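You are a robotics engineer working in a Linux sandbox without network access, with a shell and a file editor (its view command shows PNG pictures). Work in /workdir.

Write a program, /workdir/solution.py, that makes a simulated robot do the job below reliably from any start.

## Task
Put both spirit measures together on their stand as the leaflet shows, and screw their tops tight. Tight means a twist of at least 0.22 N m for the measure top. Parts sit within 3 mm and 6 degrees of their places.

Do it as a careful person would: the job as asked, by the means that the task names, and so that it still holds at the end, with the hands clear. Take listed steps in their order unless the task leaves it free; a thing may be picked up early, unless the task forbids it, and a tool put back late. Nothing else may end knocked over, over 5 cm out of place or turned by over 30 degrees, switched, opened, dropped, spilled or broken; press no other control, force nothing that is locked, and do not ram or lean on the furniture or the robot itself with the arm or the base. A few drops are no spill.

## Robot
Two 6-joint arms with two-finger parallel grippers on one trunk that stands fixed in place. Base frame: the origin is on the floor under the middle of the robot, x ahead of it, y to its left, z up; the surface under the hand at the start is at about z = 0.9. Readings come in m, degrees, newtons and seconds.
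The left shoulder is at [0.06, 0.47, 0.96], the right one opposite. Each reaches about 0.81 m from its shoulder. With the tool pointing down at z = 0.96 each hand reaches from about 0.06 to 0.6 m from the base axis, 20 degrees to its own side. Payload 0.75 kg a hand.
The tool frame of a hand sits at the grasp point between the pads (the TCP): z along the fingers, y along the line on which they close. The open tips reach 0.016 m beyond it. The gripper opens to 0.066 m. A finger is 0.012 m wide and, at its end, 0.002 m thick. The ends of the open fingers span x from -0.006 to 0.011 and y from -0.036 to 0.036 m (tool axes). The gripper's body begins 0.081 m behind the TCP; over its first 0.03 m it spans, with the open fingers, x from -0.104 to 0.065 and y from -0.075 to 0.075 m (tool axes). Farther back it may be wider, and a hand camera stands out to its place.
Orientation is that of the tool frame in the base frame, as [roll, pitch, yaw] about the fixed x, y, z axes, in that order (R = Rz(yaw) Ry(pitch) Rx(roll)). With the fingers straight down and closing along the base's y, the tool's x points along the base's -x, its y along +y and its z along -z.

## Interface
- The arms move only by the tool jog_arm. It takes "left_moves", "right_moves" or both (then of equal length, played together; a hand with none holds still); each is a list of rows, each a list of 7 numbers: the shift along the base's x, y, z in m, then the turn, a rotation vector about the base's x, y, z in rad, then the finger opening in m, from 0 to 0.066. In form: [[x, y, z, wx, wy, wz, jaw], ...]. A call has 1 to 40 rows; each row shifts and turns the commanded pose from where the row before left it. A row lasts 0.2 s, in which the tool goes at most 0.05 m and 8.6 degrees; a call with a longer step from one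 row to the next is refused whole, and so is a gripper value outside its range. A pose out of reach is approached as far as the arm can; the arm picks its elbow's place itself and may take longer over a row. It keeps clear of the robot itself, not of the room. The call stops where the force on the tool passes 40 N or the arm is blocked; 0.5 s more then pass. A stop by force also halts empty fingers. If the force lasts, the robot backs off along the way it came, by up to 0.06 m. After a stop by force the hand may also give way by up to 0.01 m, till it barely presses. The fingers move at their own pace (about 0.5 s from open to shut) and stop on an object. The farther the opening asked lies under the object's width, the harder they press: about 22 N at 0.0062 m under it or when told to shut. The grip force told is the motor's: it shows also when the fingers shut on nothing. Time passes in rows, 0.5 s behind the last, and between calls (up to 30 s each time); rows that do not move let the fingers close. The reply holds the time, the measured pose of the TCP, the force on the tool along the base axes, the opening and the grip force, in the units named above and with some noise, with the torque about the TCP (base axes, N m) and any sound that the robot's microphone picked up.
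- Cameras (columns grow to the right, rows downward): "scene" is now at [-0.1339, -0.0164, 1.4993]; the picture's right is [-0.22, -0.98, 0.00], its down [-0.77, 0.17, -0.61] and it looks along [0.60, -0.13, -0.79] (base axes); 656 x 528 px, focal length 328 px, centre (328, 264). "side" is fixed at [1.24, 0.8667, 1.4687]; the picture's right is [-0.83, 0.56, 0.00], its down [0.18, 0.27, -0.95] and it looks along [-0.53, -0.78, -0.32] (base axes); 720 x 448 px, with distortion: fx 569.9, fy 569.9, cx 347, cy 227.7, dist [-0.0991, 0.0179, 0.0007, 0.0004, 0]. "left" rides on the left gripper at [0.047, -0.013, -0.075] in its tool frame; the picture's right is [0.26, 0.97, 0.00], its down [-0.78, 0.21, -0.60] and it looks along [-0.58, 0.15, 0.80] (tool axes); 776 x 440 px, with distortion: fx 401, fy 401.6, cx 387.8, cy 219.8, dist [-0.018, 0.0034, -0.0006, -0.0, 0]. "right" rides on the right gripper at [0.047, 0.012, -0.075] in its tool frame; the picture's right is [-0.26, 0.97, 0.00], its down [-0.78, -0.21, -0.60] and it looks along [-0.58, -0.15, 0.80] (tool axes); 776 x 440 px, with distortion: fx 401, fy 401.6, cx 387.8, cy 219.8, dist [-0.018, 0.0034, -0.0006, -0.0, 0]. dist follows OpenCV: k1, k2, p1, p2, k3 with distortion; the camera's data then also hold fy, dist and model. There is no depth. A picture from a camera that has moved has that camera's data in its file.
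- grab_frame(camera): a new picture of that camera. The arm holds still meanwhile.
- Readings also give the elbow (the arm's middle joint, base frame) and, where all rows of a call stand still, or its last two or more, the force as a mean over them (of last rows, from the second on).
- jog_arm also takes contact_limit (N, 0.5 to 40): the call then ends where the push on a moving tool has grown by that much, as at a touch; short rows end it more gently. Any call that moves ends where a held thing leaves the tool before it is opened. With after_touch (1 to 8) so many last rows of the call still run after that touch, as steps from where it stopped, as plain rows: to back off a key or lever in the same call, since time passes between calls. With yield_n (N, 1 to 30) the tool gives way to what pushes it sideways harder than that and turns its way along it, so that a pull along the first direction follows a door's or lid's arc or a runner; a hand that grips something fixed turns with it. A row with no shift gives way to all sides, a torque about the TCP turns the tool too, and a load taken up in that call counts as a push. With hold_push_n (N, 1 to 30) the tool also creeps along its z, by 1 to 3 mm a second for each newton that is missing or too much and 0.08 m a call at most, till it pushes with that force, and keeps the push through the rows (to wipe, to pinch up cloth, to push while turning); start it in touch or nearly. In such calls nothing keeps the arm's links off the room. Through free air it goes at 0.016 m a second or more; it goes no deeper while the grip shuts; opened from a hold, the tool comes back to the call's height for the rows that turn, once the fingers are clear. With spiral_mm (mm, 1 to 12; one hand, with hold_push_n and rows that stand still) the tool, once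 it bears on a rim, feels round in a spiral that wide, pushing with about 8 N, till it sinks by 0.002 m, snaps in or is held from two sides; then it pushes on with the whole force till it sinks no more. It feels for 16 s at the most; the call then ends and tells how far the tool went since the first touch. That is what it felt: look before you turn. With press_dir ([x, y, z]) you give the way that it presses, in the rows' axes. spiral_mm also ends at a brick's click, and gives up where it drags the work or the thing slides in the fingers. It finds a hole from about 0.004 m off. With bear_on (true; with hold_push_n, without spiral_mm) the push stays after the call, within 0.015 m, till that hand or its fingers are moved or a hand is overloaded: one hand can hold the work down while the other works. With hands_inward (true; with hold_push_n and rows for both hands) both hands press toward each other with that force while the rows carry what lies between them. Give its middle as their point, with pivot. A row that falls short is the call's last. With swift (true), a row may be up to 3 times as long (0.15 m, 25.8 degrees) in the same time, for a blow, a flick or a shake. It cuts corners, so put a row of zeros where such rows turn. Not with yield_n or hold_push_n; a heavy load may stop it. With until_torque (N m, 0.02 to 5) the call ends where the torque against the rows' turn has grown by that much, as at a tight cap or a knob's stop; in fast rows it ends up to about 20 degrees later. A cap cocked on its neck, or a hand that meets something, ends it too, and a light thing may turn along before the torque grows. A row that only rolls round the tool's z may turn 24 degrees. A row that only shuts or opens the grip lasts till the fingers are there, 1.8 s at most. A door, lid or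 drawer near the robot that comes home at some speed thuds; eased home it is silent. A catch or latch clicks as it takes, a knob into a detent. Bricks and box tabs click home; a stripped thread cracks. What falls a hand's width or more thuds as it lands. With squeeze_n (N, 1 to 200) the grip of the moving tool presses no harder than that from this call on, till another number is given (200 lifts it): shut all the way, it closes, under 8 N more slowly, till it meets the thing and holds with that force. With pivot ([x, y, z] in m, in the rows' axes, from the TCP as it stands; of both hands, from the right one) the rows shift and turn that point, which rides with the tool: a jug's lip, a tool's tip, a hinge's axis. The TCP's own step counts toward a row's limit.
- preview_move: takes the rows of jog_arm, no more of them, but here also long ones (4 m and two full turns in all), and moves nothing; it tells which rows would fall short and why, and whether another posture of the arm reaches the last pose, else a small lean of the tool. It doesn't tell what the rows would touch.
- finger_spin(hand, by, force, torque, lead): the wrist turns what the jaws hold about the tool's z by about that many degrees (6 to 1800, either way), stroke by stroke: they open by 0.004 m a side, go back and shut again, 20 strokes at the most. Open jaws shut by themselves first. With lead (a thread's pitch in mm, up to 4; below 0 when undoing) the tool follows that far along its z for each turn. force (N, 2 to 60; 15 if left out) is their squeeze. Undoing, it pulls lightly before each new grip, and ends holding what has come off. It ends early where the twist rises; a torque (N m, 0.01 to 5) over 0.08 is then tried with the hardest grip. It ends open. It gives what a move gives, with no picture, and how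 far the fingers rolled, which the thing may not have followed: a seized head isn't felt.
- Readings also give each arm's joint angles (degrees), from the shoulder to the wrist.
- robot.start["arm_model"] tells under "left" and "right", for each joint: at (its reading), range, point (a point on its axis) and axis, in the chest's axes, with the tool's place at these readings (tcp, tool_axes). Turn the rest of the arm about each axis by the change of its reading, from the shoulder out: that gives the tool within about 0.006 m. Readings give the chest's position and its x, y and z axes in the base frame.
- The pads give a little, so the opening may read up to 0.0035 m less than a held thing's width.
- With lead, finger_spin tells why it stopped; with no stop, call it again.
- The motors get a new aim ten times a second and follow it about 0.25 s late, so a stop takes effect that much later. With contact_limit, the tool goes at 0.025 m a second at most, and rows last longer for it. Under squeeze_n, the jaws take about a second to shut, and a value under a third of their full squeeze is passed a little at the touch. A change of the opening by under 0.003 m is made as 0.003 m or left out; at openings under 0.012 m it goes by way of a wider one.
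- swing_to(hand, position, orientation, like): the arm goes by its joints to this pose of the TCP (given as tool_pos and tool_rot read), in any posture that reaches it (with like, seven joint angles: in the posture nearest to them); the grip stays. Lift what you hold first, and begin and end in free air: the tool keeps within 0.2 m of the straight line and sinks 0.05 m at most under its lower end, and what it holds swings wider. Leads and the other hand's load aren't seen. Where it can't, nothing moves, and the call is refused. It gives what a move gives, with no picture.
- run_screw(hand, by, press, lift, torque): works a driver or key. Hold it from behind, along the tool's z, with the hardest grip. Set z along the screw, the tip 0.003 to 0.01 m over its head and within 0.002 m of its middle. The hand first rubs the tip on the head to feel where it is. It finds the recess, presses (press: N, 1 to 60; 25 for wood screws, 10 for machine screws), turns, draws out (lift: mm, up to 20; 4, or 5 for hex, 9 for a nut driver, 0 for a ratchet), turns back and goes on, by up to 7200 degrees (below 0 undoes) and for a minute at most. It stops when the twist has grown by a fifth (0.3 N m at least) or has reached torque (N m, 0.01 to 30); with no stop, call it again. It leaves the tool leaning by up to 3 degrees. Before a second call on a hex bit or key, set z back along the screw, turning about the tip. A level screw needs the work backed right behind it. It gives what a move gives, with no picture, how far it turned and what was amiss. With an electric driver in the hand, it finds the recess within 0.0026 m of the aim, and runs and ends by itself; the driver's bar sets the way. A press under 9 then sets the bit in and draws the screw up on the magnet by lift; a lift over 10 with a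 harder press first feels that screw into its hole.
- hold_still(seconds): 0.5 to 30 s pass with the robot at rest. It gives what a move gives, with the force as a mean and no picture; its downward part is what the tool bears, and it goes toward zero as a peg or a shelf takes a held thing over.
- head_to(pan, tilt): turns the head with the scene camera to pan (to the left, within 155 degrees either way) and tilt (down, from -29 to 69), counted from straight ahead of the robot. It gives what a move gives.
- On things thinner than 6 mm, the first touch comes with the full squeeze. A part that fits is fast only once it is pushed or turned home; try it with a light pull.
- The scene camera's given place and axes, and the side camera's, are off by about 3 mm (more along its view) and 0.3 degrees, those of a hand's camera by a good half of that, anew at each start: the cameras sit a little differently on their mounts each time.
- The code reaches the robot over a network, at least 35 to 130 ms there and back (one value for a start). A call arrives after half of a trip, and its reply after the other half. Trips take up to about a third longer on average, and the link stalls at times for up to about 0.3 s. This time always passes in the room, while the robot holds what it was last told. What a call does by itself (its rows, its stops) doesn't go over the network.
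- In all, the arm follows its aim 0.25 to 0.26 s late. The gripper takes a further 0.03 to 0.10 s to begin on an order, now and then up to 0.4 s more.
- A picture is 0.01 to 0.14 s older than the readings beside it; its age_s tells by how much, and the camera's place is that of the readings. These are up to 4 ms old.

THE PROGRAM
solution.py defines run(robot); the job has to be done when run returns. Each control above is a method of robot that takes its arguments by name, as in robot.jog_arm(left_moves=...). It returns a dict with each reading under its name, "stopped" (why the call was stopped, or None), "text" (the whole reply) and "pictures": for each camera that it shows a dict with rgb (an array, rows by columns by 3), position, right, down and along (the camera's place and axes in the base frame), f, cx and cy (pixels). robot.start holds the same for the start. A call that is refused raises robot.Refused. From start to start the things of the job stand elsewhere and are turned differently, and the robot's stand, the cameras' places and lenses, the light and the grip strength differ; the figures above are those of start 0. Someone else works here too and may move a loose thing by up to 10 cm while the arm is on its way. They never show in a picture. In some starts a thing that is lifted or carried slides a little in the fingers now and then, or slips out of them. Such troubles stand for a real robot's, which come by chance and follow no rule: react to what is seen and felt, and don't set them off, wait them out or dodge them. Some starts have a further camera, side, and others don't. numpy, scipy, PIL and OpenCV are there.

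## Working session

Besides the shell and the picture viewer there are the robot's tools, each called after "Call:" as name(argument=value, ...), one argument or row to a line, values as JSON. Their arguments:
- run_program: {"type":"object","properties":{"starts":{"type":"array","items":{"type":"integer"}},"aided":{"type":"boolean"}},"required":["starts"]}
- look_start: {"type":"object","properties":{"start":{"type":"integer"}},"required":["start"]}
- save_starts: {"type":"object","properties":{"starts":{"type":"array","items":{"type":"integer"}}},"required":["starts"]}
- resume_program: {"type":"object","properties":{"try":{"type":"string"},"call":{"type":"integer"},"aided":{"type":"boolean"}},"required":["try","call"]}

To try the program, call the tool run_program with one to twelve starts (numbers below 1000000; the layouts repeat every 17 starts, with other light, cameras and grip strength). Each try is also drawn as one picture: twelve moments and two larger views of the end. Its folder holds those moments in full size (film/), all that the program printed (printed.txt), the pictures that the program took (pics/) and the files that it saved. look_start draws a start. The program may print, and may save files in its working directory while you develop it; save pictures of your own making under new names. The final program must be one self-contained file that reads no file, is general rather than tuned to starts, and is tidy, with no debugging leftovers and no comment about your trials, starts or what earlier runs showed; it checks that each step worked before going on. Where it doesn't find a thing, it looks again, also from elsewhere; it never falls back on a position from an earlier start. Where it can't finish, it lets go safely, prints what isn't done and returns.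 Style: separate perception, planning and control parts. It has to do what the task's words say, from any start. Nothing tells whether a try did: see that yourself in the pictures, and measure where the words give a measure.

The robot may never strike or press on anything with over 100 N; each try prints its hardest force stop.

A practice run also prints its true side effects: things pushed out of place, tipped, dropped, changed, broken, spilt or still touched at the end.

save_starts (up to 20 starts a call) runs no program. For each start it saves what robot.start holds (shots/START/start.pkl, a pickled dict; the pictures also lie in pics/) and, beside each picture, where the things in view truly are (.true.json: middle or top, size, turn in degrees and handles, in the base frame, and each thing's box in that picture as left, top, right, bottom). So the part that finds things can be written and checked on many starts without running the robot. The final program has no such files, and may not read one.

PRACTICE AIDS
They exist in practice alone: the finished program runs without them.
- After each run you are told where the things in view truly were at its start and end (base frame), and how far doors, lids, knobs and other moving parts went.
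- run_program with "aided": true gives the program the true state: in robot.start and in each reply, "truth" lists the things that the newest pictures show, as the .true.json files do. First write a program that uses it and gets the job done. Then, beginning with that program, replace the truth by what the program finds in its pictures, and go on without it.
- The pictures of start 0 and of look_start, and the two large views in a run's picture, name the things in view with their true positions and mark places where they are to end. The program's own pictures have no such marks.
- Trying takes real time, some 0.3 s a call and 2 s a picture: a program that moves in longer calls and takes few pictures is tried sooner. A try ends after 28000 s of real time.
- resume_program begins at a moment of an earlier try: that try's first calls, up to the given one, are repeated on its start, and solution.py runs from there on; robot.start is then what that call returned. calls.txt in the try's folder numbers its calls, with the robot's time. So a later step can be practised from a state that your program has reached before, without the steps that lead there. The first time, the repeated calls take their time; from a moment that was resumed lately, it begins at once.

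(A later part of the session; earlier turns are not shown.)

```bash
cd /workdir; cat src/g_job.py
```

```text
SQUEEZE = 18                    # newtons
TIGHT = 0.32                    # newton metres, with some room over what the task asks
THREAD_PITCH = 1.0              # millimetres
STROKE = 140 * DEG              # the wrist's roll to either side while it turns a top
SETBACKS = 10                   # that are put up with in one piece of work
STEPS = 40                      # that one piece of work may take


class Job:
    """The steps of the work, each with its checks."""

    def __init__(self, robot):
        self.robot = robot
        self.rig = Rig(robot.start)
        self.bench = Bench(self.rig)
        self.planner = Planner(self.bench)
        self.arms = {hand: Arm(robot, self.rig, hand) for hand in HANDS}
        self.main = None
        self.last_seen = {}     # where to begin the search for a kind of part that is missing
        self.tight = set()      # the rods whose tops have been screwed tight

    def work(self):
        self.survey()
        far_rod = self.planner.far_rod(self.main)
        if self.planner.mounters(BAR, far_rod):     # the other hand may not reach that rod later on
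            with suppress(Stuck):
                self.mount(BAR, far_rod)
        for kind, rod in LEAFLET:
            if kind is BAR or (kind, rod) == (SPRING, RODS[0]):     # springs cover what the stand is drawn by
                self.bring_stand()
            self.mount(kind, rod)

    def persist(self, done, step, what):
        """Takes a step again and again until the work is done, drawing back after each setback."""
        setbacks = 0
        for _ in range(STEPS):
            self.planner.unrest = setbacks
            if done():
                return
            if setbacks > SETBACKS:
                break
            try:
                step()
            except Setback:
                setbacks += 1
                self.draw_back()
        raise Stuck(what)

    # ---- getting about

    def travel(self, hand, goal, opening=None, rest=1):
        """Takes a hand to a pose, with the other one out of its way."""
        arm = self.arms[hand]
        for other in self.arms.values():
            if other is not arm:
                self.park(other)
        self.glide(arm, goal, opening, rest)
        return arm

    def glide(self, arm, goal, opening, rest):
        width = arm.gap if arm.load else max(arm.gap, opening or 0)
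        arm.opening = opening or arm.opening
        arm.follow(self.planner.route(arm.hand, arm.tool, goal, width, arm.load), rest)

    def park(self, arm):
        if not arm.parked:
            self.glide(arm, parking(arm.hand), None, 0)
            arm.parked = True

    def draw_back(self):
        """Lifts the working hand straight out of whatever it is in, and notes if it has lost its load."""
        for arm in self.arms.values():
            if not arm.parked:
                arm.set_fingers(arm.opening if arm.load else max(arm.opening, 0.03))
                if arm.load and not self.grips(arm, arm.load[0]):
                    self.lose_load(arm)
                course, distance, height, yaw, tilt = stance_of(arm.hand, arm.tool)
                high = drawn_in(arm.hand, np.array([course, distance, max(height, 1.09), yaw, tilt]))
                with suppress(Setback):
                    arm.move(tool_of(arm.hand, high), 0.012)

    # ---- looking

    def look_over_scene(self):
        for arm in self.arms.values():
            self.park(arm)
        for pan, tilt in ((0, 48), (20, 42), (-20, 54)):
            self.robot.head_to(pan=pan, tilt=tilt)
            if self.bench.find_stand(View(self.robot.grab_frame(camera="scene")["pictures"]["scene"])):
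                return
        raise Stuck("the stand is not to be seen")

    def survey(self):
        """Finds the stand and the parts, and learns from the same pictures how the arms truly stand."""
        bench = self.bench
        self.look_over_scene()
        views = {hand: [self.travel(hand, tool, rest=2).look() for tool in self.planner.first_looks(hand)]
                 for hand in HANDS}
        of_stand = [view for hand in HANDS for view in views[hand][:2]]
        for _ in range(2):
            self.rig.sightings = []
            for view in of_stand:
                bench.learn_fingers(view)
                bench.learn_arm(view)
            if not bench.face_stand(of_stand):
                break
        views, depth = sum(views.values(), []), bench.stand.place[0]
        area = (depth - 0.2, -0.78), (depth + 0.2, 0.78)
        bench.discover(views, *area)    # with these parts as marks, the rest are found more surely
        with suppress(Setback):
            self.find_parts(views, *area)
        self.main = self.planner.main_hand()

        def step():
            near = [thing.place[:2] for thing in bench.loose + [bench.stand]]
            views.extend(self.search(next(filter(bench.missing, PARTS)), near, views))

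        self.persist(lambda: not any(map(bench.missing, PARTS)), step, "not all parts are to be found")
        bench.chart(views)

    def look_at(self, point, heights):
        """A picture of a point of the table, or None if no hand can get one."""
        lookout = next(self.planner.lookouts(point, 0.05, heights=heights), None)
        return lookout and self.travel(*lookout, FULL_OPENING, 2).look()

    def find_parts(self, views, low, high):
        """Notes the parts that some views show, and looks from close by at what they leave in doubt."""
        bench, checked = self.bench, []
        for thing in bench.discover(views, low, high):
            if bench.lacks(thing) and all(thing.distance(place) > 0.03 for place in checked) and len(checked) < 8:
                checked.append(thing.place)
                view = self.look_at(thing.frame[:3, 3], (1.05, CRUISE))
                if view:
                    needed = max(0.72 - 0.04 * self.planner.unrest, 0.6)
                    bench.discover([view], thing.place[:2] - 0.05, thing.place[:2] + 0.05, needed)

    def search(self, kind, near, earlier=()):
        """Looks the table over, from some places outwards, until a missing part is found."""
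        bench, views = self.bench, []
        points = self.planner.search_points(near, earlier)
        low, high = points.min(0)[:2] - 0.03, points.max(0)[:2] + 0.03
        while len(points) and bench.missing(kind):
            view = self.look_at(points[0], (CRUISE,))
            points = points[length(points - points[0]) > 0.045]
            if view:
                views.append(view)
                self.find_parts([view], low, high)
                points = points[~bench.covers(view, points)]
        if bench.missing(kind):
            raise Setback(f"a {kind.name} is not to be found")
        return views

    def search_again(self, kind):
        self.search(kind, [self.last_seen.get(kind, self.bench.stand.place)[:2]])

    def views_of_stand(self, hand, rod=None):
        """Pictures of the stand from one side after another, each of which has renewed its place."""
        for again in (False, True):
            middle = apply(self.bench.stand.frame, (rod.offset / 2 if rod else 0, 0, 0.065))
            seen = False
            for lookout in self.planner.lookouts(middle, 0.16, hand):
                view = self.travel(*lookout, FULL_OPENING, 2).look()
                if self.bench.track_stand(view):
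                    seen = True
                    yield view
            if seen or again:
                return
            self.look_over_scene()

    def look_at_stand(self, hand):
        view = next(self.views_of_stand(hand), None)
        if view is None:
            raise Setback("the stand is not where it was")
        return view

    def watch_out(self, view, point):
        if self.bench.review(view, point):
            raise Setback("something has been moved near the hand")

    # ---- handling parts

    @staticmethod
    def grips(arm, kind):
        return kind.width * kind.squash - 5 * MM < arm.gap < kind.girth + 2.5 * MM

    def lose_load(self, arm):
        self.last_seen[arm.load[0]] = arm.part[:3, 3]
        arm.load, arm.opening = (), max(arm.gap, 0.03)

    def look_at_load(self, arm):
        """Sees how the part now sits in the fingers; returns the picture, with the part as a blocker."""
        kind = arm.load[0]
        if not self.grips(arm, kind):
            self.lose_load(arm)
            raise Setback("the part is gone from the fingers")
        view = arm.look()
        arm.load = kind, self.bench.sight_held(view, *arm.load)
        return view.behind(kind.envelope, inverse(self.rig.camera_on_hand(arm.hand)) @ arm.load[1])

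    def pick_up(self, pick):
        thing, kind = pick.thing, pick.thing.kind
        self.last_seen[kind] = thing.place
        for near in (False, True):
            above = raised(pick.frame @ pick.grasp, kind.height + LEAD_IN)
            arm = self.travel(pick.hand, *((above, opening_for(kind)) if near else (pick.hover, FULL_OPENING)), 2)
            view = arm.look()
            self.watch_out(view, thing.place)
            if not self.bench.confirm(view, thing):
                raise Setback("the part is not where it was")
        tool = pick.frame @ pick.grasp
        arm.move(raised(tool, 6 * MM), 0.01, 2)
        arm.settle(raised(tool, 6 * MM), PAD, 2 * MM, 2)
        arm.move(tool, 0.003, 2)
        arm.settle(tool, PAD, 1.2 * MM, 2)
        arm.set_fingers(0.0, squeeze_n=SQUEEZE)
        if kind is RING:
            arm.jog([np.zeros(6)] * 5)      # it takes a while to give
        if not self.grips(arm, kind):
            arm.set_fingers(opening_for(kind))
            raise Setback("the fingers have missed the part")
        held = inverse(arm.tool) @ pick.frame
        arm.load = kind, shifted(held, (0, -apply(held, (0, 0, kind.grip[0] * MM))[1], 0))
        self.bench.loose.remove(thing)
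        arm.move(raised(arm.tool, thing.lift), 0.012)
        self.look_at_load(arm)
        return arm

    def let_go(self, arm, rise):
        arm.set_fingers(max(arm.load[0].width if arm.load else 0, arm.gap) + 0.012)
        arm.load = ()
        arm.move(raised(arm.tool, rise), 0.015, 0)

    def set_down(self, arm, wanted=None):
        """Stands the held part on the table, in the wanted frame if that can be done."""
        kind, frame = arm.load[0], self.planner.setting_down(arm.hand, *arm.load, wanted)
        if frame is None:
            raise Stuck(f"there is no room to set a {kind.name} down")
        self.travel(arm.hand, raised(frame, 0.03) @ inverse(arm.load[1]))
        self.watch_out(self.look_at_load(arm), frame[:3, 3])
        arm.move(raised(frame, 0.005) @ inverse(arm.load[1]), 0.01, 2)
        arm.move(raised(arm.tool, TABLE - 0.5 * MM - arm.part[2, 3]), 0.003, 2)
        place = place_of(arm.part)
        self.bench.loose.append(Thing(kind, place, UPRIGHT))
        self.let_go(arm, kind.height + LEAD_IN)

    def ferry(self, things, hand, useful, avoid=()):
        """Moves one of some things to a spot where it is of use; tells whether there was such a move."""
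        for thing in things:
            move = self.planner.ferry(thing, hand, useful, avoid)
            if move:
                pick, frame = move
                self.set_down(self.pick_up(pick), frame)
                return True
        return False

    def hand_over(self, things, hand):
        """Brings one of some things within a hand's reach; tells whether there was such a move."""
        def handy(thing):
            return self.planner.can_pick(thing, [hand])

        return self.ferry([thing for thing in things if not handy(thing)], hand, handy)

    def make_room(self, point, but=None, room=0.13, avoid=()):
        """Moves a thing away from near a point; tells whether there was such a move."""
        near = [thing for thing in self.bench.loose if thing is not but and thing.distance(point) < room]

        def away(thing):
            return thing.distance(point) > room and self.planner.can_pick(thing)

        return self.ferry(sorted(near, key=lambda thing: thing.distance(point)), self.main, away, avoid)

    def loaded_arm(self):
        return next((arm for arm in self.arms.values() if arm.load), None)

    # ---- the stand

    def bring_stand(self):
        """Slides the stand to where the main hand can stand upright over both rods."""
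        self.persist(lambda: self.planner.within_reach(self.main, self.bench.stand.place, 0.003), self.shift_stand,
                     "the stand cannot be brought within reach")

    def shift_stand(self):
        """Does the next thing that brings the stand nearer: clears its way, or draws it along."""
        planner, bench = self.planner, self.bench
        if self.loaded_arm():
            return self.set_down(self.loaded_arm())
        if any(map(bench.missing, PARTS)):
            return self.search_again(next(filter(bench.missing, PARTS)))
        haul = planner.haul(self.main)
        if haul is None:
            raise Stuck("there is no room for the stand within reach")

        def aside(thing):
            return thing not in planner.in_the_way(haul) and planner.can_pick(thing)

        avoid, pull = [haul.sweep(0.012)], planner.pull(haul.rod, haul.shift)
        if self.ferry(planner.in_the_way(haul), self.main, aside, avoid):
            return None
        if pull:
            return self.drag(haul.rod, *pull)
        if not self.make_room(apply(bench.stand.frame, haul.rod.at(0)), None, 0.17, avoid):
            raise Stuck("there is no way to take hold of the stand")

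    def drag(self, rod, hand, way_in, shift):
        before = self.bench.stand.place.copy()
        self.watch_out(self.look_at_stand(hand), apply(self.bench.stand.frame, rod.at(0)) + shift / 2)
        if length(self.bench.stand.place - before) > 0.006:
            return
        arm = self.travel(hand, way_in[0], 0.03)
        arm.follow([step for a, b in zip(way_in, way_in[1:]) for step in between(a, b, 0.012)[1:]], 2)
        arm.set_fingers(0.0, squeeze_n=200)
        start, lead, gripped = arm.tool, arm.lead, self.grips(arm, STAND)
        with suppress(Setback):     # if the rod slips out, the picture afterwards tells how far it came
            for _ in range(3 * gripped):
                if length(arm.tool[:2, 3] - shifted(start, shift)[:2, 3]) > 4 * MM:
                    arm.move(shifted(start, shift), 0.008, 2)
            arm.ease(lead)
        gone = (arm.tool - start)[:3, 3] * (1, 1, 0)
        self.bench.dragged(rod, gone[:2])
        arm.set_fingers(0.03)
        arm.follow([shifted(step, gone) for step in way_in[::-1]])
        self.look_at_stand(hand)
        if length(self.bench.stand.place[:2] - before[:2]) < 0.2 * length(shift):
            raise Setback("the stand has not come along")

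    # ---- putting together

    def mount(self, kind, rod):
        self.persist(lambda: kind in self.bench.stacks[rod], lambda: self.advance(kind, rod),
                     f"the {kind.name} does not go onto the {rod.name} rod")

    def advance(self, kind, rod):
        """Does the next thing that brings a part of this kind nearer to its seat."""
        planner, bench = self.planner, self.bench
        arm = self.loaded_arm()
        if arm:
            return self.put_on(arm, rod) if arm.load[0] is kind else self.set_down(arm)
        if bench.missing(kind):
            return self.account_for(kind, rod)
        things = [thing for thing in bench.of_kind(kind) if thing.rod] or bench.of_kind(kind)
        things.sort(key=lambda thing: thing.distance(bench.stand.place))
        picks = [pick for pick in (planner.direct(thing, rod) for thing in things) if pick]
        if picks:
            pick = min(picks, key=lambda pick: pick.cost)
            if not any(s.hand == pick.hand and s.thing is bench.stand for s in self.rig.sightings):
                self.look_at_stand(pick.hand)
            return self.put_on(self.pick_up(pick), rod)
        hands = sorted(planner.mounters(kind, rod), key=lambda hand: hand != self.main)
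        if not (any(self.ferry(things, hand, lambda thing: planner.direct(thing, rod)) for hand in hands)
                or any(self.hand_over(things, hand) for hand in hands)
                or any(self.make_room(thing.place, thing) for thing in things if not planner.can_pick(thing))
                or self.make_room(planner.meeting_place())
                or any(self.make_room(thing.place, thing) for thing in things)):
            raise Stuck(f"no {kind.name} can be brought to the {rod.name} rod")

    def put_on(self, arm, rod):
        planner, kind = self.planner, arm.load[0]
        plan = planner.mounting_as_held(arm.hand, *arm.load, rod)
        if plan:
            self.travel(arm.hand, plan.hover, rest=2)
            in_place = self.bench.stand_in_place(self.look_at_load(arm))
            plan = planner.mounting_as_held(arm.hand, *arm.load, rod) if in_place else None
        if plan is None:
            return self.start_over(arm)

        def tool_at(height):
            return planner.over_rod(rod, height, plan.spin) @ inverse(arm.load[1])

        clear = tool_at(rod.summit(kind) + LEAD_IN)
        self.travel(arm.hand, clear)
        for rim in rod.rims(kind):
            over = tool_at(rim + (6 if kind is RING else 4) * MM)
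            arm.move(over, 0.008, 2)
            arm.settle(over, arm.load[1][:3, 3], 0.7 * MM)
            if not self.pass_rim(arm, rim):
                arm.move(clear, 0.008)
                return self.start_over(arm)
        self.last_seen[kind] = arm.part[:3, 3]
        if kind is TOP:
            arm.set_fingers(FULL_OPENING)
            arm.load = ()
            return self.screw_on(arm, rod)
        self.lower(arm, plan.release)
        self.let_go(arm, clear[2, 3] - arm.tool[2, 3])

    def start_over(self, arm):
        """Sets the part down, to look at the stand with a free view and to take a new grip."""
        self.set_down(arm)
        self.look_at_stand(arm.hand)
        raise Setback("the part could not be put on as it was held")

    @staticmethod
    def height_of(arm):
        return arm.part[2, 3] - TABLE

    def sink_to(self, arm, height, pace):
        arm.move(raised(arm.tool, height - self.height_of(arm)), pace, 2)

    def pass_rim(self, arm, rim):
        """Lowers the part over an edge; if it catches, the hand feels for the bore. Tells whether it is past."""
        self.sink_to(arm, rim - 9 * MM, 0.003)
        if self.height_of(arm) > rim - 3 * MM:
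            arm.press(4, spiral_mm=3)
        return self.height_of(arm) < rim - 3 * MM

    def lower(self, arm, height):
        for depth, slack, pace in ((0.5 * MM, MM, 0.008), (3 * MM, 3 * MM, 0.003)):
            if self.height_of(arm) > height + slack:
                self.sink_to(arm, height - depth, pace)

    def screw_on(self, arm, rod, from_afar=False):
        """Turns the top stroke by stroke, until the full twist hardly moves it any more."""
        tight = False
        for _ in range(10):
            seat = apply(self.bench.stand.frame, rod.at(rod.seats[TOP] + MM))
            tool = pose(seat, turn(2, bearing(arm.hand, seat) + (20 * DEG if tight else STROKE))) @ grasp_of(TOP, 0.0)
            if from_afar or tight:
                self.travel(arm.hand, raised(tool, 0.04), FULL_OPENING)
                arm.move(raised(tool, 6 * MM), 0.01, 2)
            else:
                arm.follow(swivel(arm.hand, arm.tool, tool), 2)
            arm.move(tool, 0.003, 2)
            arm.settle(tool, PAD * (0, 0, 1), MM, 3)
            rolled, tight = arm.spin(max(STROKE - arm.joints[5], 30 * DEG), TIGHT, THREAD_PITCH)
            from_afar = False
            if tight:
                arm.move(raised(arm.tool, 0.04), 0.012)
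                if rolled < 25 * DEG:
                    return self.tight.add(rod)
                self.look_at_stand(arm.hand)    # the twist may have shifted it
        raise Setback("the top does not come tight")

    def account_for(self, kind, rod):
        """Finds a part that has left the hand: on its seat, stuck above it, or somewhere on the table."""
        bench, point = self.bench, apply(self.bench.stand.frame, rod.at(0))
        frames = []
        if length(self.last_seen.get(kind, point)[:2] - point[:2]) < 0.03:
            hand = next((hand for hand, arm in self.arms.items() if not arm.parked), self.main)
            for view in self.views_of_stand(hand, rod):
                merit, frame = bench.sight_mounted(view, kind, rod)
                if merit > 0.6:
                    frames.append(frame)
                    if seated(kind, frame) and (kind is not TOP or rod in self.tight):
                        return bench.stacks[rod].append(kind)
                if len(frames) == 2:
                    break
        if not frames:
            self.search_again(kind)
        elif kind is TOP:
            self.screw_on(self.arms[self.main], rod, from_afar=True)
        else:
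            bench.note_stuck(kind, rod, frames[-1])
            raise Setback("the part is not on its seat")

    def finish(self):
        """Sets down what is still held and takes the hands away."""
        for _ in range(3):
            try:
                if self.loaded_arm():
                    self.set_down(self.loaded_arm())
                for arm in self.arms.values():
                    self.park(arm)
                return
            except (Setback, Stuck):
                self.draw_back()


def run(robot):
    job = Job(robot)
    try:
        job.work()
    except (Setback, Stuck, robot.Refused) as reason:
        print("Cannot finish:", reason)
    job.finish()
    undone = [f"{kind.name} on the {rod.name} rod" for kind, rod in LEAFLET if kind not in job.bench.stacks[rod]]
    print("Not done: " + ", ".join(undone) if undone else "Both measures are put together and their tops are tight.")
```

```bash
cd /workdir; cat src/a_geometry.py src/b_models.py
```

```text
"""Assembles two spirit measures on their stand, in the order of the leaflet.

The file has five parts: geometry, models, perception, planning and control.
Lengths are in metres and angles in radians; shapes are written down in millimetres.
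"""
import copy
import itertools
from contextlib import contextmanager, suppress
from dataclasses import dataclass
from functools import lru_cache

import cv2
import numpy as np
from scipy.linalg import block_diag
from scipy.spatial import ConvexHull, cKDTree
from scipy.spatial.transform import Rotation

# ======================================================================================
# Geometry
# ======================================================================================

MM = 0.001
DEG = np.pi / 180
TABLE = 0.9
HANDS = ("left", "right")
SHOULDER = {"left": np.array([0.06, 0.47, 0.96]), "right": np.array([0.06, -0.47, 0.96])}
UPPER_ARM, FOREARM, WRIST_TO_TCP = 0.30594, 0.3, 0.2


def turn(axis, angle):
    """Rotation matrices about the x, y or z axis (0, 1, 2)."""
    i, j = (axis + 1) % 3, (axis + 2) % 3
    matrix = np.zeros(np.shape(angle) + (3, 3))
    matrix[..., axis, axis] = 1
    matrix[..., i, i] = matrix[..., j, j] = np.cos(angle)
    matrix[..., j, i] = np.sin(angle)
    matrix[..., i, j] = -matrix[..., j, i]
    return matrix


def pose(position=(0, 0, 0), rotation=np.eye(3)):
    position = np.asarray(position, float)
    matrix = np.zeros(position.shape[:-1] + (4, 4))
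    matrix[..., :3, :3], matrix[..., :3, 3], matrix[..., 3, 3] = rotation, position, 1
    return matrix


def inverse(frame):
    return np.linalg.inv(frame)


def apply(frame, points):
    return np.asarray(points) @ frame[:3, :3].T + frame[:3, 3]


def shifted(frame, shift):
    return pose(frame[:3, 3] + shift, frame[:3, :3])


def raised(frame, height):
    return shifted(frame, (0, 0, height))


def nudged(frame, step):
    """The frame shifted by step[:3] and turned about its own origin by step[3:]."""
    rotation = Rotation.from_rotvec(step[..., 3:]).as_matrix()
    return pose(frame[..., :3, 3] + step[..., :3], rotation @ frame[..., :3, :3])


def difference(start, end):
    """The step that nudges one frame into another."""
    rotation = end[..., :3, :3] @ np.swapaxes(start[..., :3, :3], -1, -2)
    return np.concatenate([end[..., :3, 3] - start[..., :3, 3],
                           Rotation.from_matrix(rotation).as_rotvec()], -1)


def wrap(angle, period=2 * np.pi):
    return (angle + period / 2) % period - period / 2


def heading(frame):
    return np.arctan2(frame[1, 0], frame[0, 0])


def length(vectors):
    return np.linalg.norm(vectors, axis=-1)


def forward_kinematics(shoulder, joints):
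    q = np.moveaxis(joints, -1, 0)
    upper = turn(2, q[0]) @ turn(1, q[1])
    lower = upper @ turn(1, q[2])
    tool = lower @ turn(2, q[3]) @ turn(1, q[4]) @ turn(2, q[5])
    return pose(shoulder + UPPER_ARM * upper[..., 2] + FOREARM * lower[..., 2]
                + WRIST_TO_TCP * tool[..., 2], tool)


def inverse_kinematics(shoulder, tool):
    """Joint angles with the elbow up; beyond its reach the arm comes out stretched."""
    x, y, z = np.moveaxis(tool[..., :3, 3] - WRIST_TO_TCP * tool[..., :3, 2] - shoulder, -1, 0)
    cosine = (x * x + y * y + z * z - UPPER_ARM ** 2 - FOREARM ** 2) / (2 * UPPER_ARM * FOREARM)
    elbow, waist = np.arccos(np.clip(cosine, -1, 1)), np.arctan2(y, x)
    lift = np.arctan2(np.hypot(x, y), z) - np.arctan2(FOREARM * np.sin(elbow),
                                                      UPPER_ARM + FOREARM * np.cos(elbow))
    wrist = np.swapaxes(turn(2, waist) @ turn(1, lift + elbow), -1, -2) @ tool[..., :3, :3]
    return np.stack([waist, lift, elbow, np.arctan2(wrist[..., 1, 2], wrist[..., 0, 2]),
                     np.arccos(np.clip(wrist[..., 2, 2], -1, 1)),
                     np.arctan2(wrist[..., 2, 1], -wrist[..., 2, 0])], -1)


def pointing(yaw, tilt=0.0):
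    """Tool axes with the fingers down, their tips swung out by tilt in the direction yaw."""
    return turn(2, yaw) @ turn(1, np.pi - tilt)


class Tube:
    """An upright cylinder or cone, with or without a bore."""

    def __init__(self, low, high, radius, top_radius=None, bore=0.0, clear=False):
        self.base = np.array([0, 0, low * MM])
        self.height, self.bore, self.clear = (high - low) * MM, bore * MM, clear
        self.radius, self.top_radius = radius * MM, (top_radius or radius) * MM

    def moved(self, shift):
        other = copy.copy(self)
        other.base = self.base + shift
        return other

    def radius_at(self, z):
        return self.radius + (self.top_radius - self.radius) * z / self.height

    def _around(self, radius, z, angle):
        radius, z, angle = np.broadcast_arrays(radius, z, angle)
        return self.base + np.stack([radius * np.cos(angle), radius * np.sin(angle), z], -1)

    def edges(self, eye, step):
        """Points on the rims and on the two flanks seen from the eye, with their directions."""
        points, tangents = [], []
        for radius, z in ((self.radius, 0), (self.top_radius, self.height), (self.bore, self.height)):
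            angle = np.linspace(0, 2 * np.pi, int(np.ceil(2 * np.pi * radius / step)), endpoint=False)
            points.append(self._around(radius, z, angle))
            tangents.append(np.stack([-np.sin(angle), np.cos(angle), 0 * angle], -1))
        x, y, z = eye - self.base
        cosine = self.radius_at(z) / max(np.hypot(x, y), 1e-6)
        if abs(cosine) < 1:
            z = np.arange(step / 2, self.height, step)
            for angle in np.arctan2(y, x) + np.arccos(cosine) * np.array([1, -1]):
                points.append(self._around(self.radius_at(z), z, angle))
                tangents.append(self._around(self.radius_at(z + 1), z + 1, angle) - points[-1])
        return np.vstack(points), np.vstack(tangents)

    def hides(self, points, eye):
        start, way = points - self.base, eye - points
        rise = np.where(np.abs(way[:, 2]) < 1e-9, 1e-9, way[:, 2])
        ends = np.stack([1e-5 - start[:, 2], self.height - 1e-5 - start[:, 2]]) / rise
        first, last = np.maximum(ends.min(0), 0.6 * MM / length(way)), np.minimum(ends.max(0), 1)
        nearest = -(start * way)[:, :2].sum(1) / np.maximum((way[:, :2] ** 2).sum(1), 1e-12)
        probes = start + np.stack([first, np.clip(nearest, first, last), last])[..., None] * way
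        out = length(probes[..., :2])
        inside = (out < self.radius_at(probes[..., 2]) - 0.05 * MM).any(0)
        return inside & (first < last) & (out.max(0) > self.bore) & (not self.clear)

    def skin(self, step):
        angle = np.linspace(0, 2 * np.pi, max(6, int(2 * np.pi * self.radius / step)), endpoint=False)
        count = int(np.ceil(self.height / step))
        z = (np.arange(count)[:, None] + 0.5) * self.height / count
        return np.vstack([self._around(self.radius_at(z), z, angle).reshape(-1, 3),
                          self._around((self.top_radius + self.bore) / 2, self.height, angle)])

    def distance(self, points):
        local = points - self.base
        return np.maximum(length(local[:, :2]) - max(self.radius, self.top_radius),
                          np.abs(local[:, 2] - self.height / 2) - self.height / 2)


class Oval:
    """A tube that is squashed along y to a share of its width."""

    def __init__(self, tube, share):
        self.tube, self.scale = tube, np.array([1, share, 1])

    def edges(self, eye, step):
        return [values * self.scale for values in self.tube.edges(eye / self.scale, step)]

    def hides(self, points, eye):
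        return self.tube.hides(points / self.scale, eye / self.scale)


class Hull:
    """A convex solid, given by its corners."""

    rounding = 0.05 * MM

    def __init__(self, corners):
        self.corners = np.array(corners) * MM
        self.planes = np.unique(ConvexHull(self.corners).equations.round(9), axis=0)

    def moved(self, shift):
        other = copy.copy(self)
        other.corners = self.corners + shift
        other.planes = np.c_[self.planes[:, :3], self.planes[:, 3] - self.planes[:, :3] @ shift]
        return other

    def hides(self, points, eye):
        way = eye - points
        out = points @ self.planes[:, :3].T + self.planes[:, 3] + self.rounding
        rate = way @ self.planes[:, :3].T
        rate = np.where(np.abs(rate) < 1e-12, 1e-12, rate)
        first = np.where(rate < 0, -out / rate, 0).max(1)
        last = np.where(rate > 0, -out / rate, 1).min(1)
        return np.maximum(first, 0) < last

    def distance(self, points):
        return (points @ self.planes[:, :3].T + self.planes[:, 3]).max(1)


class Box(Hull):
    PAIRS = np.array([(i, i + bit) for bit in (1, 2, 4) for i in range(8) if not i & bit])

    def __init__(self, xs, ys, zs):
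        super().__init__([(x, y, z) for x in xs for y in ys for z in zs])

    def edges(self, eye, step):
        return along_lines(self.corners[self.PAIRS], step)

    def skin(self, step):
        low, high = self.corners[0], self.corners[7]
        axes = [np.linspace(a, b, int((b - a) / step) + 2) for a, b in zip(low, high)]
        points = np.stack(np.meshgrid(*axes), -1).reshape(-1, 3)
        return points[self.distance(points) > -1e-6]


class RoundedBox(Box):
    """A box of which only the silhouette shows."""

    rounding = 2.5 * MM

    def edges(self, eye, step):
        core = self.corners - np.sign(self.corners - self.corners.mean(0)) * self.rounding
        lines = core[self.PAIRS]
        normals = np.cross(lines[:, 1] - lines[:, 0], eye - lines[:, 0])
        normals *= (np.sign(((lines[:, 0] - core.mean(0)) * normals).sum(1)) / length(normals))[:, None]
        outermost = ((core - lines[:, :1]) * normals[:, None]).sum(2).max(1) < 1e-7
        return along_lines((lines + self.rounding * normals[:, None])[outermost], step)


def along_lines(lines, step):
    """Evenly spaced points on line segments, with their directions."""
    points, tangents = [], []
    for start, end in lines:
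        count = int(length(end - start) / step) + 1
        points.append(start + (np.arange(count)[:, None] + 0.5) / count * (end - start))
        tangents.append(np.tile((end - start) / length(end - start), (count, 1)))
    return np.vstack(points), np.vstack(tangents)


def moved(shape, shift):
    return [solid.moved(np.asarray(shift, float)) for solid in shape]


def hidden(shape, points, eye):
    return np.any([solid.hides(points, eye) for solid in shape], 0)


def skin(shape, step):
    return np.vstack([solid.skin(step) for solid in shape])


# ======================================================================================
# Models of the gripper, the parts and the stand
# ======================================================================================

FULL_OPENING = 0.066
PAD = np.array([3, 0, 10]) * MM         # middle of the pads, in the tool's axes
LENS = np.array([47, 0, -75]) * MM      # about where the hand's camera is
FINGER_CORNERS = [(-1.7, 0, 16), (7.9, 0, 16), (-1.7, 2.7, 16), (7.9, 2.7, 16), (-33, 4, -81),
                  (28, 4, -81), (-33, 43, -81), (28, 43, -81)]
CARRIAGE_CORNERS = [(-15, 12, -38), (20, 12, -38), (-15, 90, -38), (20, 90, -38),
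                    (-15, 2, -81), (30, 2, -81), (-15, 90, -81), (30, 90, -81)]
FINGER = {side: Hull(np.multiply(FINGER_CORNERS, (1, side, 1))) for side in (1, -1)}
CARRIAGE = {side: Hull(np.multiply(CARRIAGE_CORNERS, (1, side, 1))) for side in (1, -1)}
GRIPPER_BODY = [Box((-36, 40), (-75, 75), (-150, -81)), Box((-104, 0), (-45, 45), (-160, -104)),
                Box((30, 68), (-36, 36), (-120, -66)), Box((-45, 45), (-45, 45), (-245, -150))]
FOREARM_RADIUS = 0.04


def fingers(opening):
    return [FINGER[side].moved(np.array([0, side * opening / 2, 0])) for side in (1, -1)]


def blinkers(opening):
    """All that blocks the view of a hand's own camera."""
    return fingers(opening) + [CARRIAGE[side].moved(np.array([0, side * opening / 2, 0]))
                               for side in (1, -1)]


class FingerTips:
    """The edges of the open fingers that stand out in the hand's own picture."""

    CORNERS = np.array([(-16.36, 4.03, -26.1), (-1.66, -0.17, 15.87), (7.91, -0.17, 15.87),
                        (7.91, 2.56, 15.87), (16.73, 20.2, -26.1)]) * MM

    def __init__(self, opening):
        sides = [(self.CORNERS + (0, opening / 2, 0)) * (1, side, 1) for side in (1, -1)]
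        self.lines = [corners[[i, i + 1]] for corners in sides for i in (0, 1, 3)]

    def edges(self, eye, step):
        return along_lines(self.lines, step)

    def hides(self, points, eye):
        return np.zeros(len(points), bool)


@dataclass(eq=False)
class Kind:
    """A sort of part. Its frame is the middle of its underside, with z along its bore."""
    name: str
    shape: list
    grip: tuple                 # height and width at which it is gripped, in millimetres
    colour: tuple               # log brightness, redness and yellowness against the table
    spread: tuple               # how much these vary
    contrast: float = 0.75      # share of its outline that shows as edges
    count: int = 2
    period: float = 0.0         # turn after which it looks the same again; 0 if it is round
    squash: float = 1.0         # share of its width that is left of it in a grip

    def __post_init__(self):
        self.skin = skin(self.shape, 4 * MM)
        self.height = self.skin[:, 2].max()
        self.radius = length(self.skin[:, :2]).max()
        self.width = self.grip[1] * MM
        self.girth = 2 * max(solid.radius for solid in self.shape if isinstance(solid, Tube))
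        self.gripped = self.shape if self.squash == 1 else [Oval(self.shape[0], self.squash)]
        self.envelope = [Hull(self.skin * (1, self.squash, 1) / MM)]
        core = self.skin[length(self.skin[:, :2]) < (0.013 if self.period == np.pi else 0.033)]
        inward = (0.7, 0.7, 1) if self.height > 0.01 else 1
        self.probes = core[np.linspace(0, len(core) - 1, 14).astype(int)] * inward


BLACK = (-1.33, 0.025, 0.055), (0.22, 0.025, 0.035)
GLASSY = (-0.26, -0.07, -0.042), (0.12, 0.018, 0.022)
BAR = Kind("push bar", [Tube(0, 12.5, 12, bore=7.3), RoundedBox((8, 42.5), (-3.6, 3.6), (1.5, 9.5)),
                        RoundedBox((-42.5, -8), (-3.6, 3.6), (1.5, 9.5))], (8, 24), *BLACK, period=np.pi)
SPRING = Kind("spring", [Tube(0, 18, 8.9, bore=7)], (9, 18), (-0.48, -0.01, -0.01), (0.14, 0.015, 0.014), 0.7)
BODY = Kind("valve body", [Tube(0, 8.5, 13.5, 21.1, 3.4), Tube(8.5, 14, 21.1, bore=3.4),
                           Tube(14, 23, 16.4, bore=3.4), Tube(23, 26, 16.4, 14.5, 3.4)], (22.5, 32.8), *BLACK)
RING = Kind("seal ring", [Tube(0, 5, 21.2, bore=17)], (4, 42.4), (-0.97, 0.85, 0.5), (0.2, 0.22, 0.16), 0.85,
            squash=0.5)
PLUNGER = Kind("plunger", [Tube(0, 4.5, 10.8, bore=3.4), Tube(4.5, 20, 6.9, bore=3.4)], (16, 13.8),
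               (-0.32, 0.0, 0.022), (0.14, 0.015, 0.014), 0.8)
SHORT_CHAMBER = Kind("short chamber", [Tube(0, 42, 20.2, bore=16.7, clear=True)], (22, 40.4), *GLASSY, 0.55, 1)
TALL_CHAMBER = Kind("tall chamber", [Tube(0, 68, 20.2, bore=16.7, clear=True)], (30, 40.4), *GLASSY, 0.55, 1)
TOP = Kind("measure top", [Tube(0, 13, 22.2), Tube(13, 35.6, 6.9)], (9.5, 44.4), *BLACK)
CORK = Kind("cork collar", [Tube(0, 21, 12.4, 10.1, 7.2)], (9, 24), (-0.78, 0.23, 0.41), (0.18, 0.05, 0.08), 0.85)
PARTS = [BAR, SPRING, BODY, RING, PLUNGER, SHORT_CHAMBER, TALL_CHAMBER, TOP, CORK]
UPRIGHT, ON_RAILS = pose(), pose((0, 0, 13 * MM))      # how parts rest; the rings are laid out on rails
RAILS = skin([Box((-14, 14), (-27, 27), (0, 13))], 4 * MM)
SLEEVE_TOP, SPIGOT_TOP = 52 * MM, 79 * MM
LEAD_IN = 12 * MM               # by how much a part clears a rod before it is lowered onto it


@dataclass(eq=False)
class Rod:
    name: str
    offset: float               # from the middle of the stand, along its length
    tip: float                  # height of its end above the table
    chamber: Kind

    def __post_init__(self):
        lid = 72 * MM + self.chamber.height
        self.seats = {BAR: 22 * MM, SPRING: 34.5 * MM, BODY: 53 * MM, RING: 67 * MM, PLUNGER: SPIGOT_TOP,
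                      self.chamber: 72 * MM, TOP: lid, CORK: lid + 13 * MM}
        self.shape = moved([Tube(22, 52, 6.5), Tube(52, self.tip / MM - 0.3, 3)], self.at(0))

    def at(self, height):
        """A point on this rod, in the frame of the stand."""
        return np.array([self.offset, 0, height])

    def rims(self, kind):
        """The heights of the edges on which a part can catch on its way down."""
        if kind in (BAR, SPRING):
            return [self.tip, SLEEVE_TOP]
        if kind in (RING, self.chamber):
            return [SPIGOT_TOP]
        return [self.summit(kind)]

    def summit(self, kind):
        """The height over which a part has to be lifted."""
        return self.seats[TOP] + TOP.height if kind is CORK else self.tip


SHORT_ROD = Rod("25 ml", -52 * MM, 126 * MM, SHORT_CHAMBER)
TALL_ROD = Rod("50 ml", 52 * MM, 152 * MM, TALL_CHAMBER)
RODS = [SHORT_ROD, TALL_ROD]
STAND = Kind("measure stand", [Box((-94.8, 94.8), (-34.5, 34.5), (0, 21.8))] + SHORT_ROD.shape + TALL_ROD.shape,
             (38, 13), (-0.5, -0.03, -0.05), (0.6, 0.1, 0.1), count=1, period=2 * np.pi)
LEAFLET = [(kind, rod) for kind in PARTS for rod in RODS if kind in rod.seats]
```

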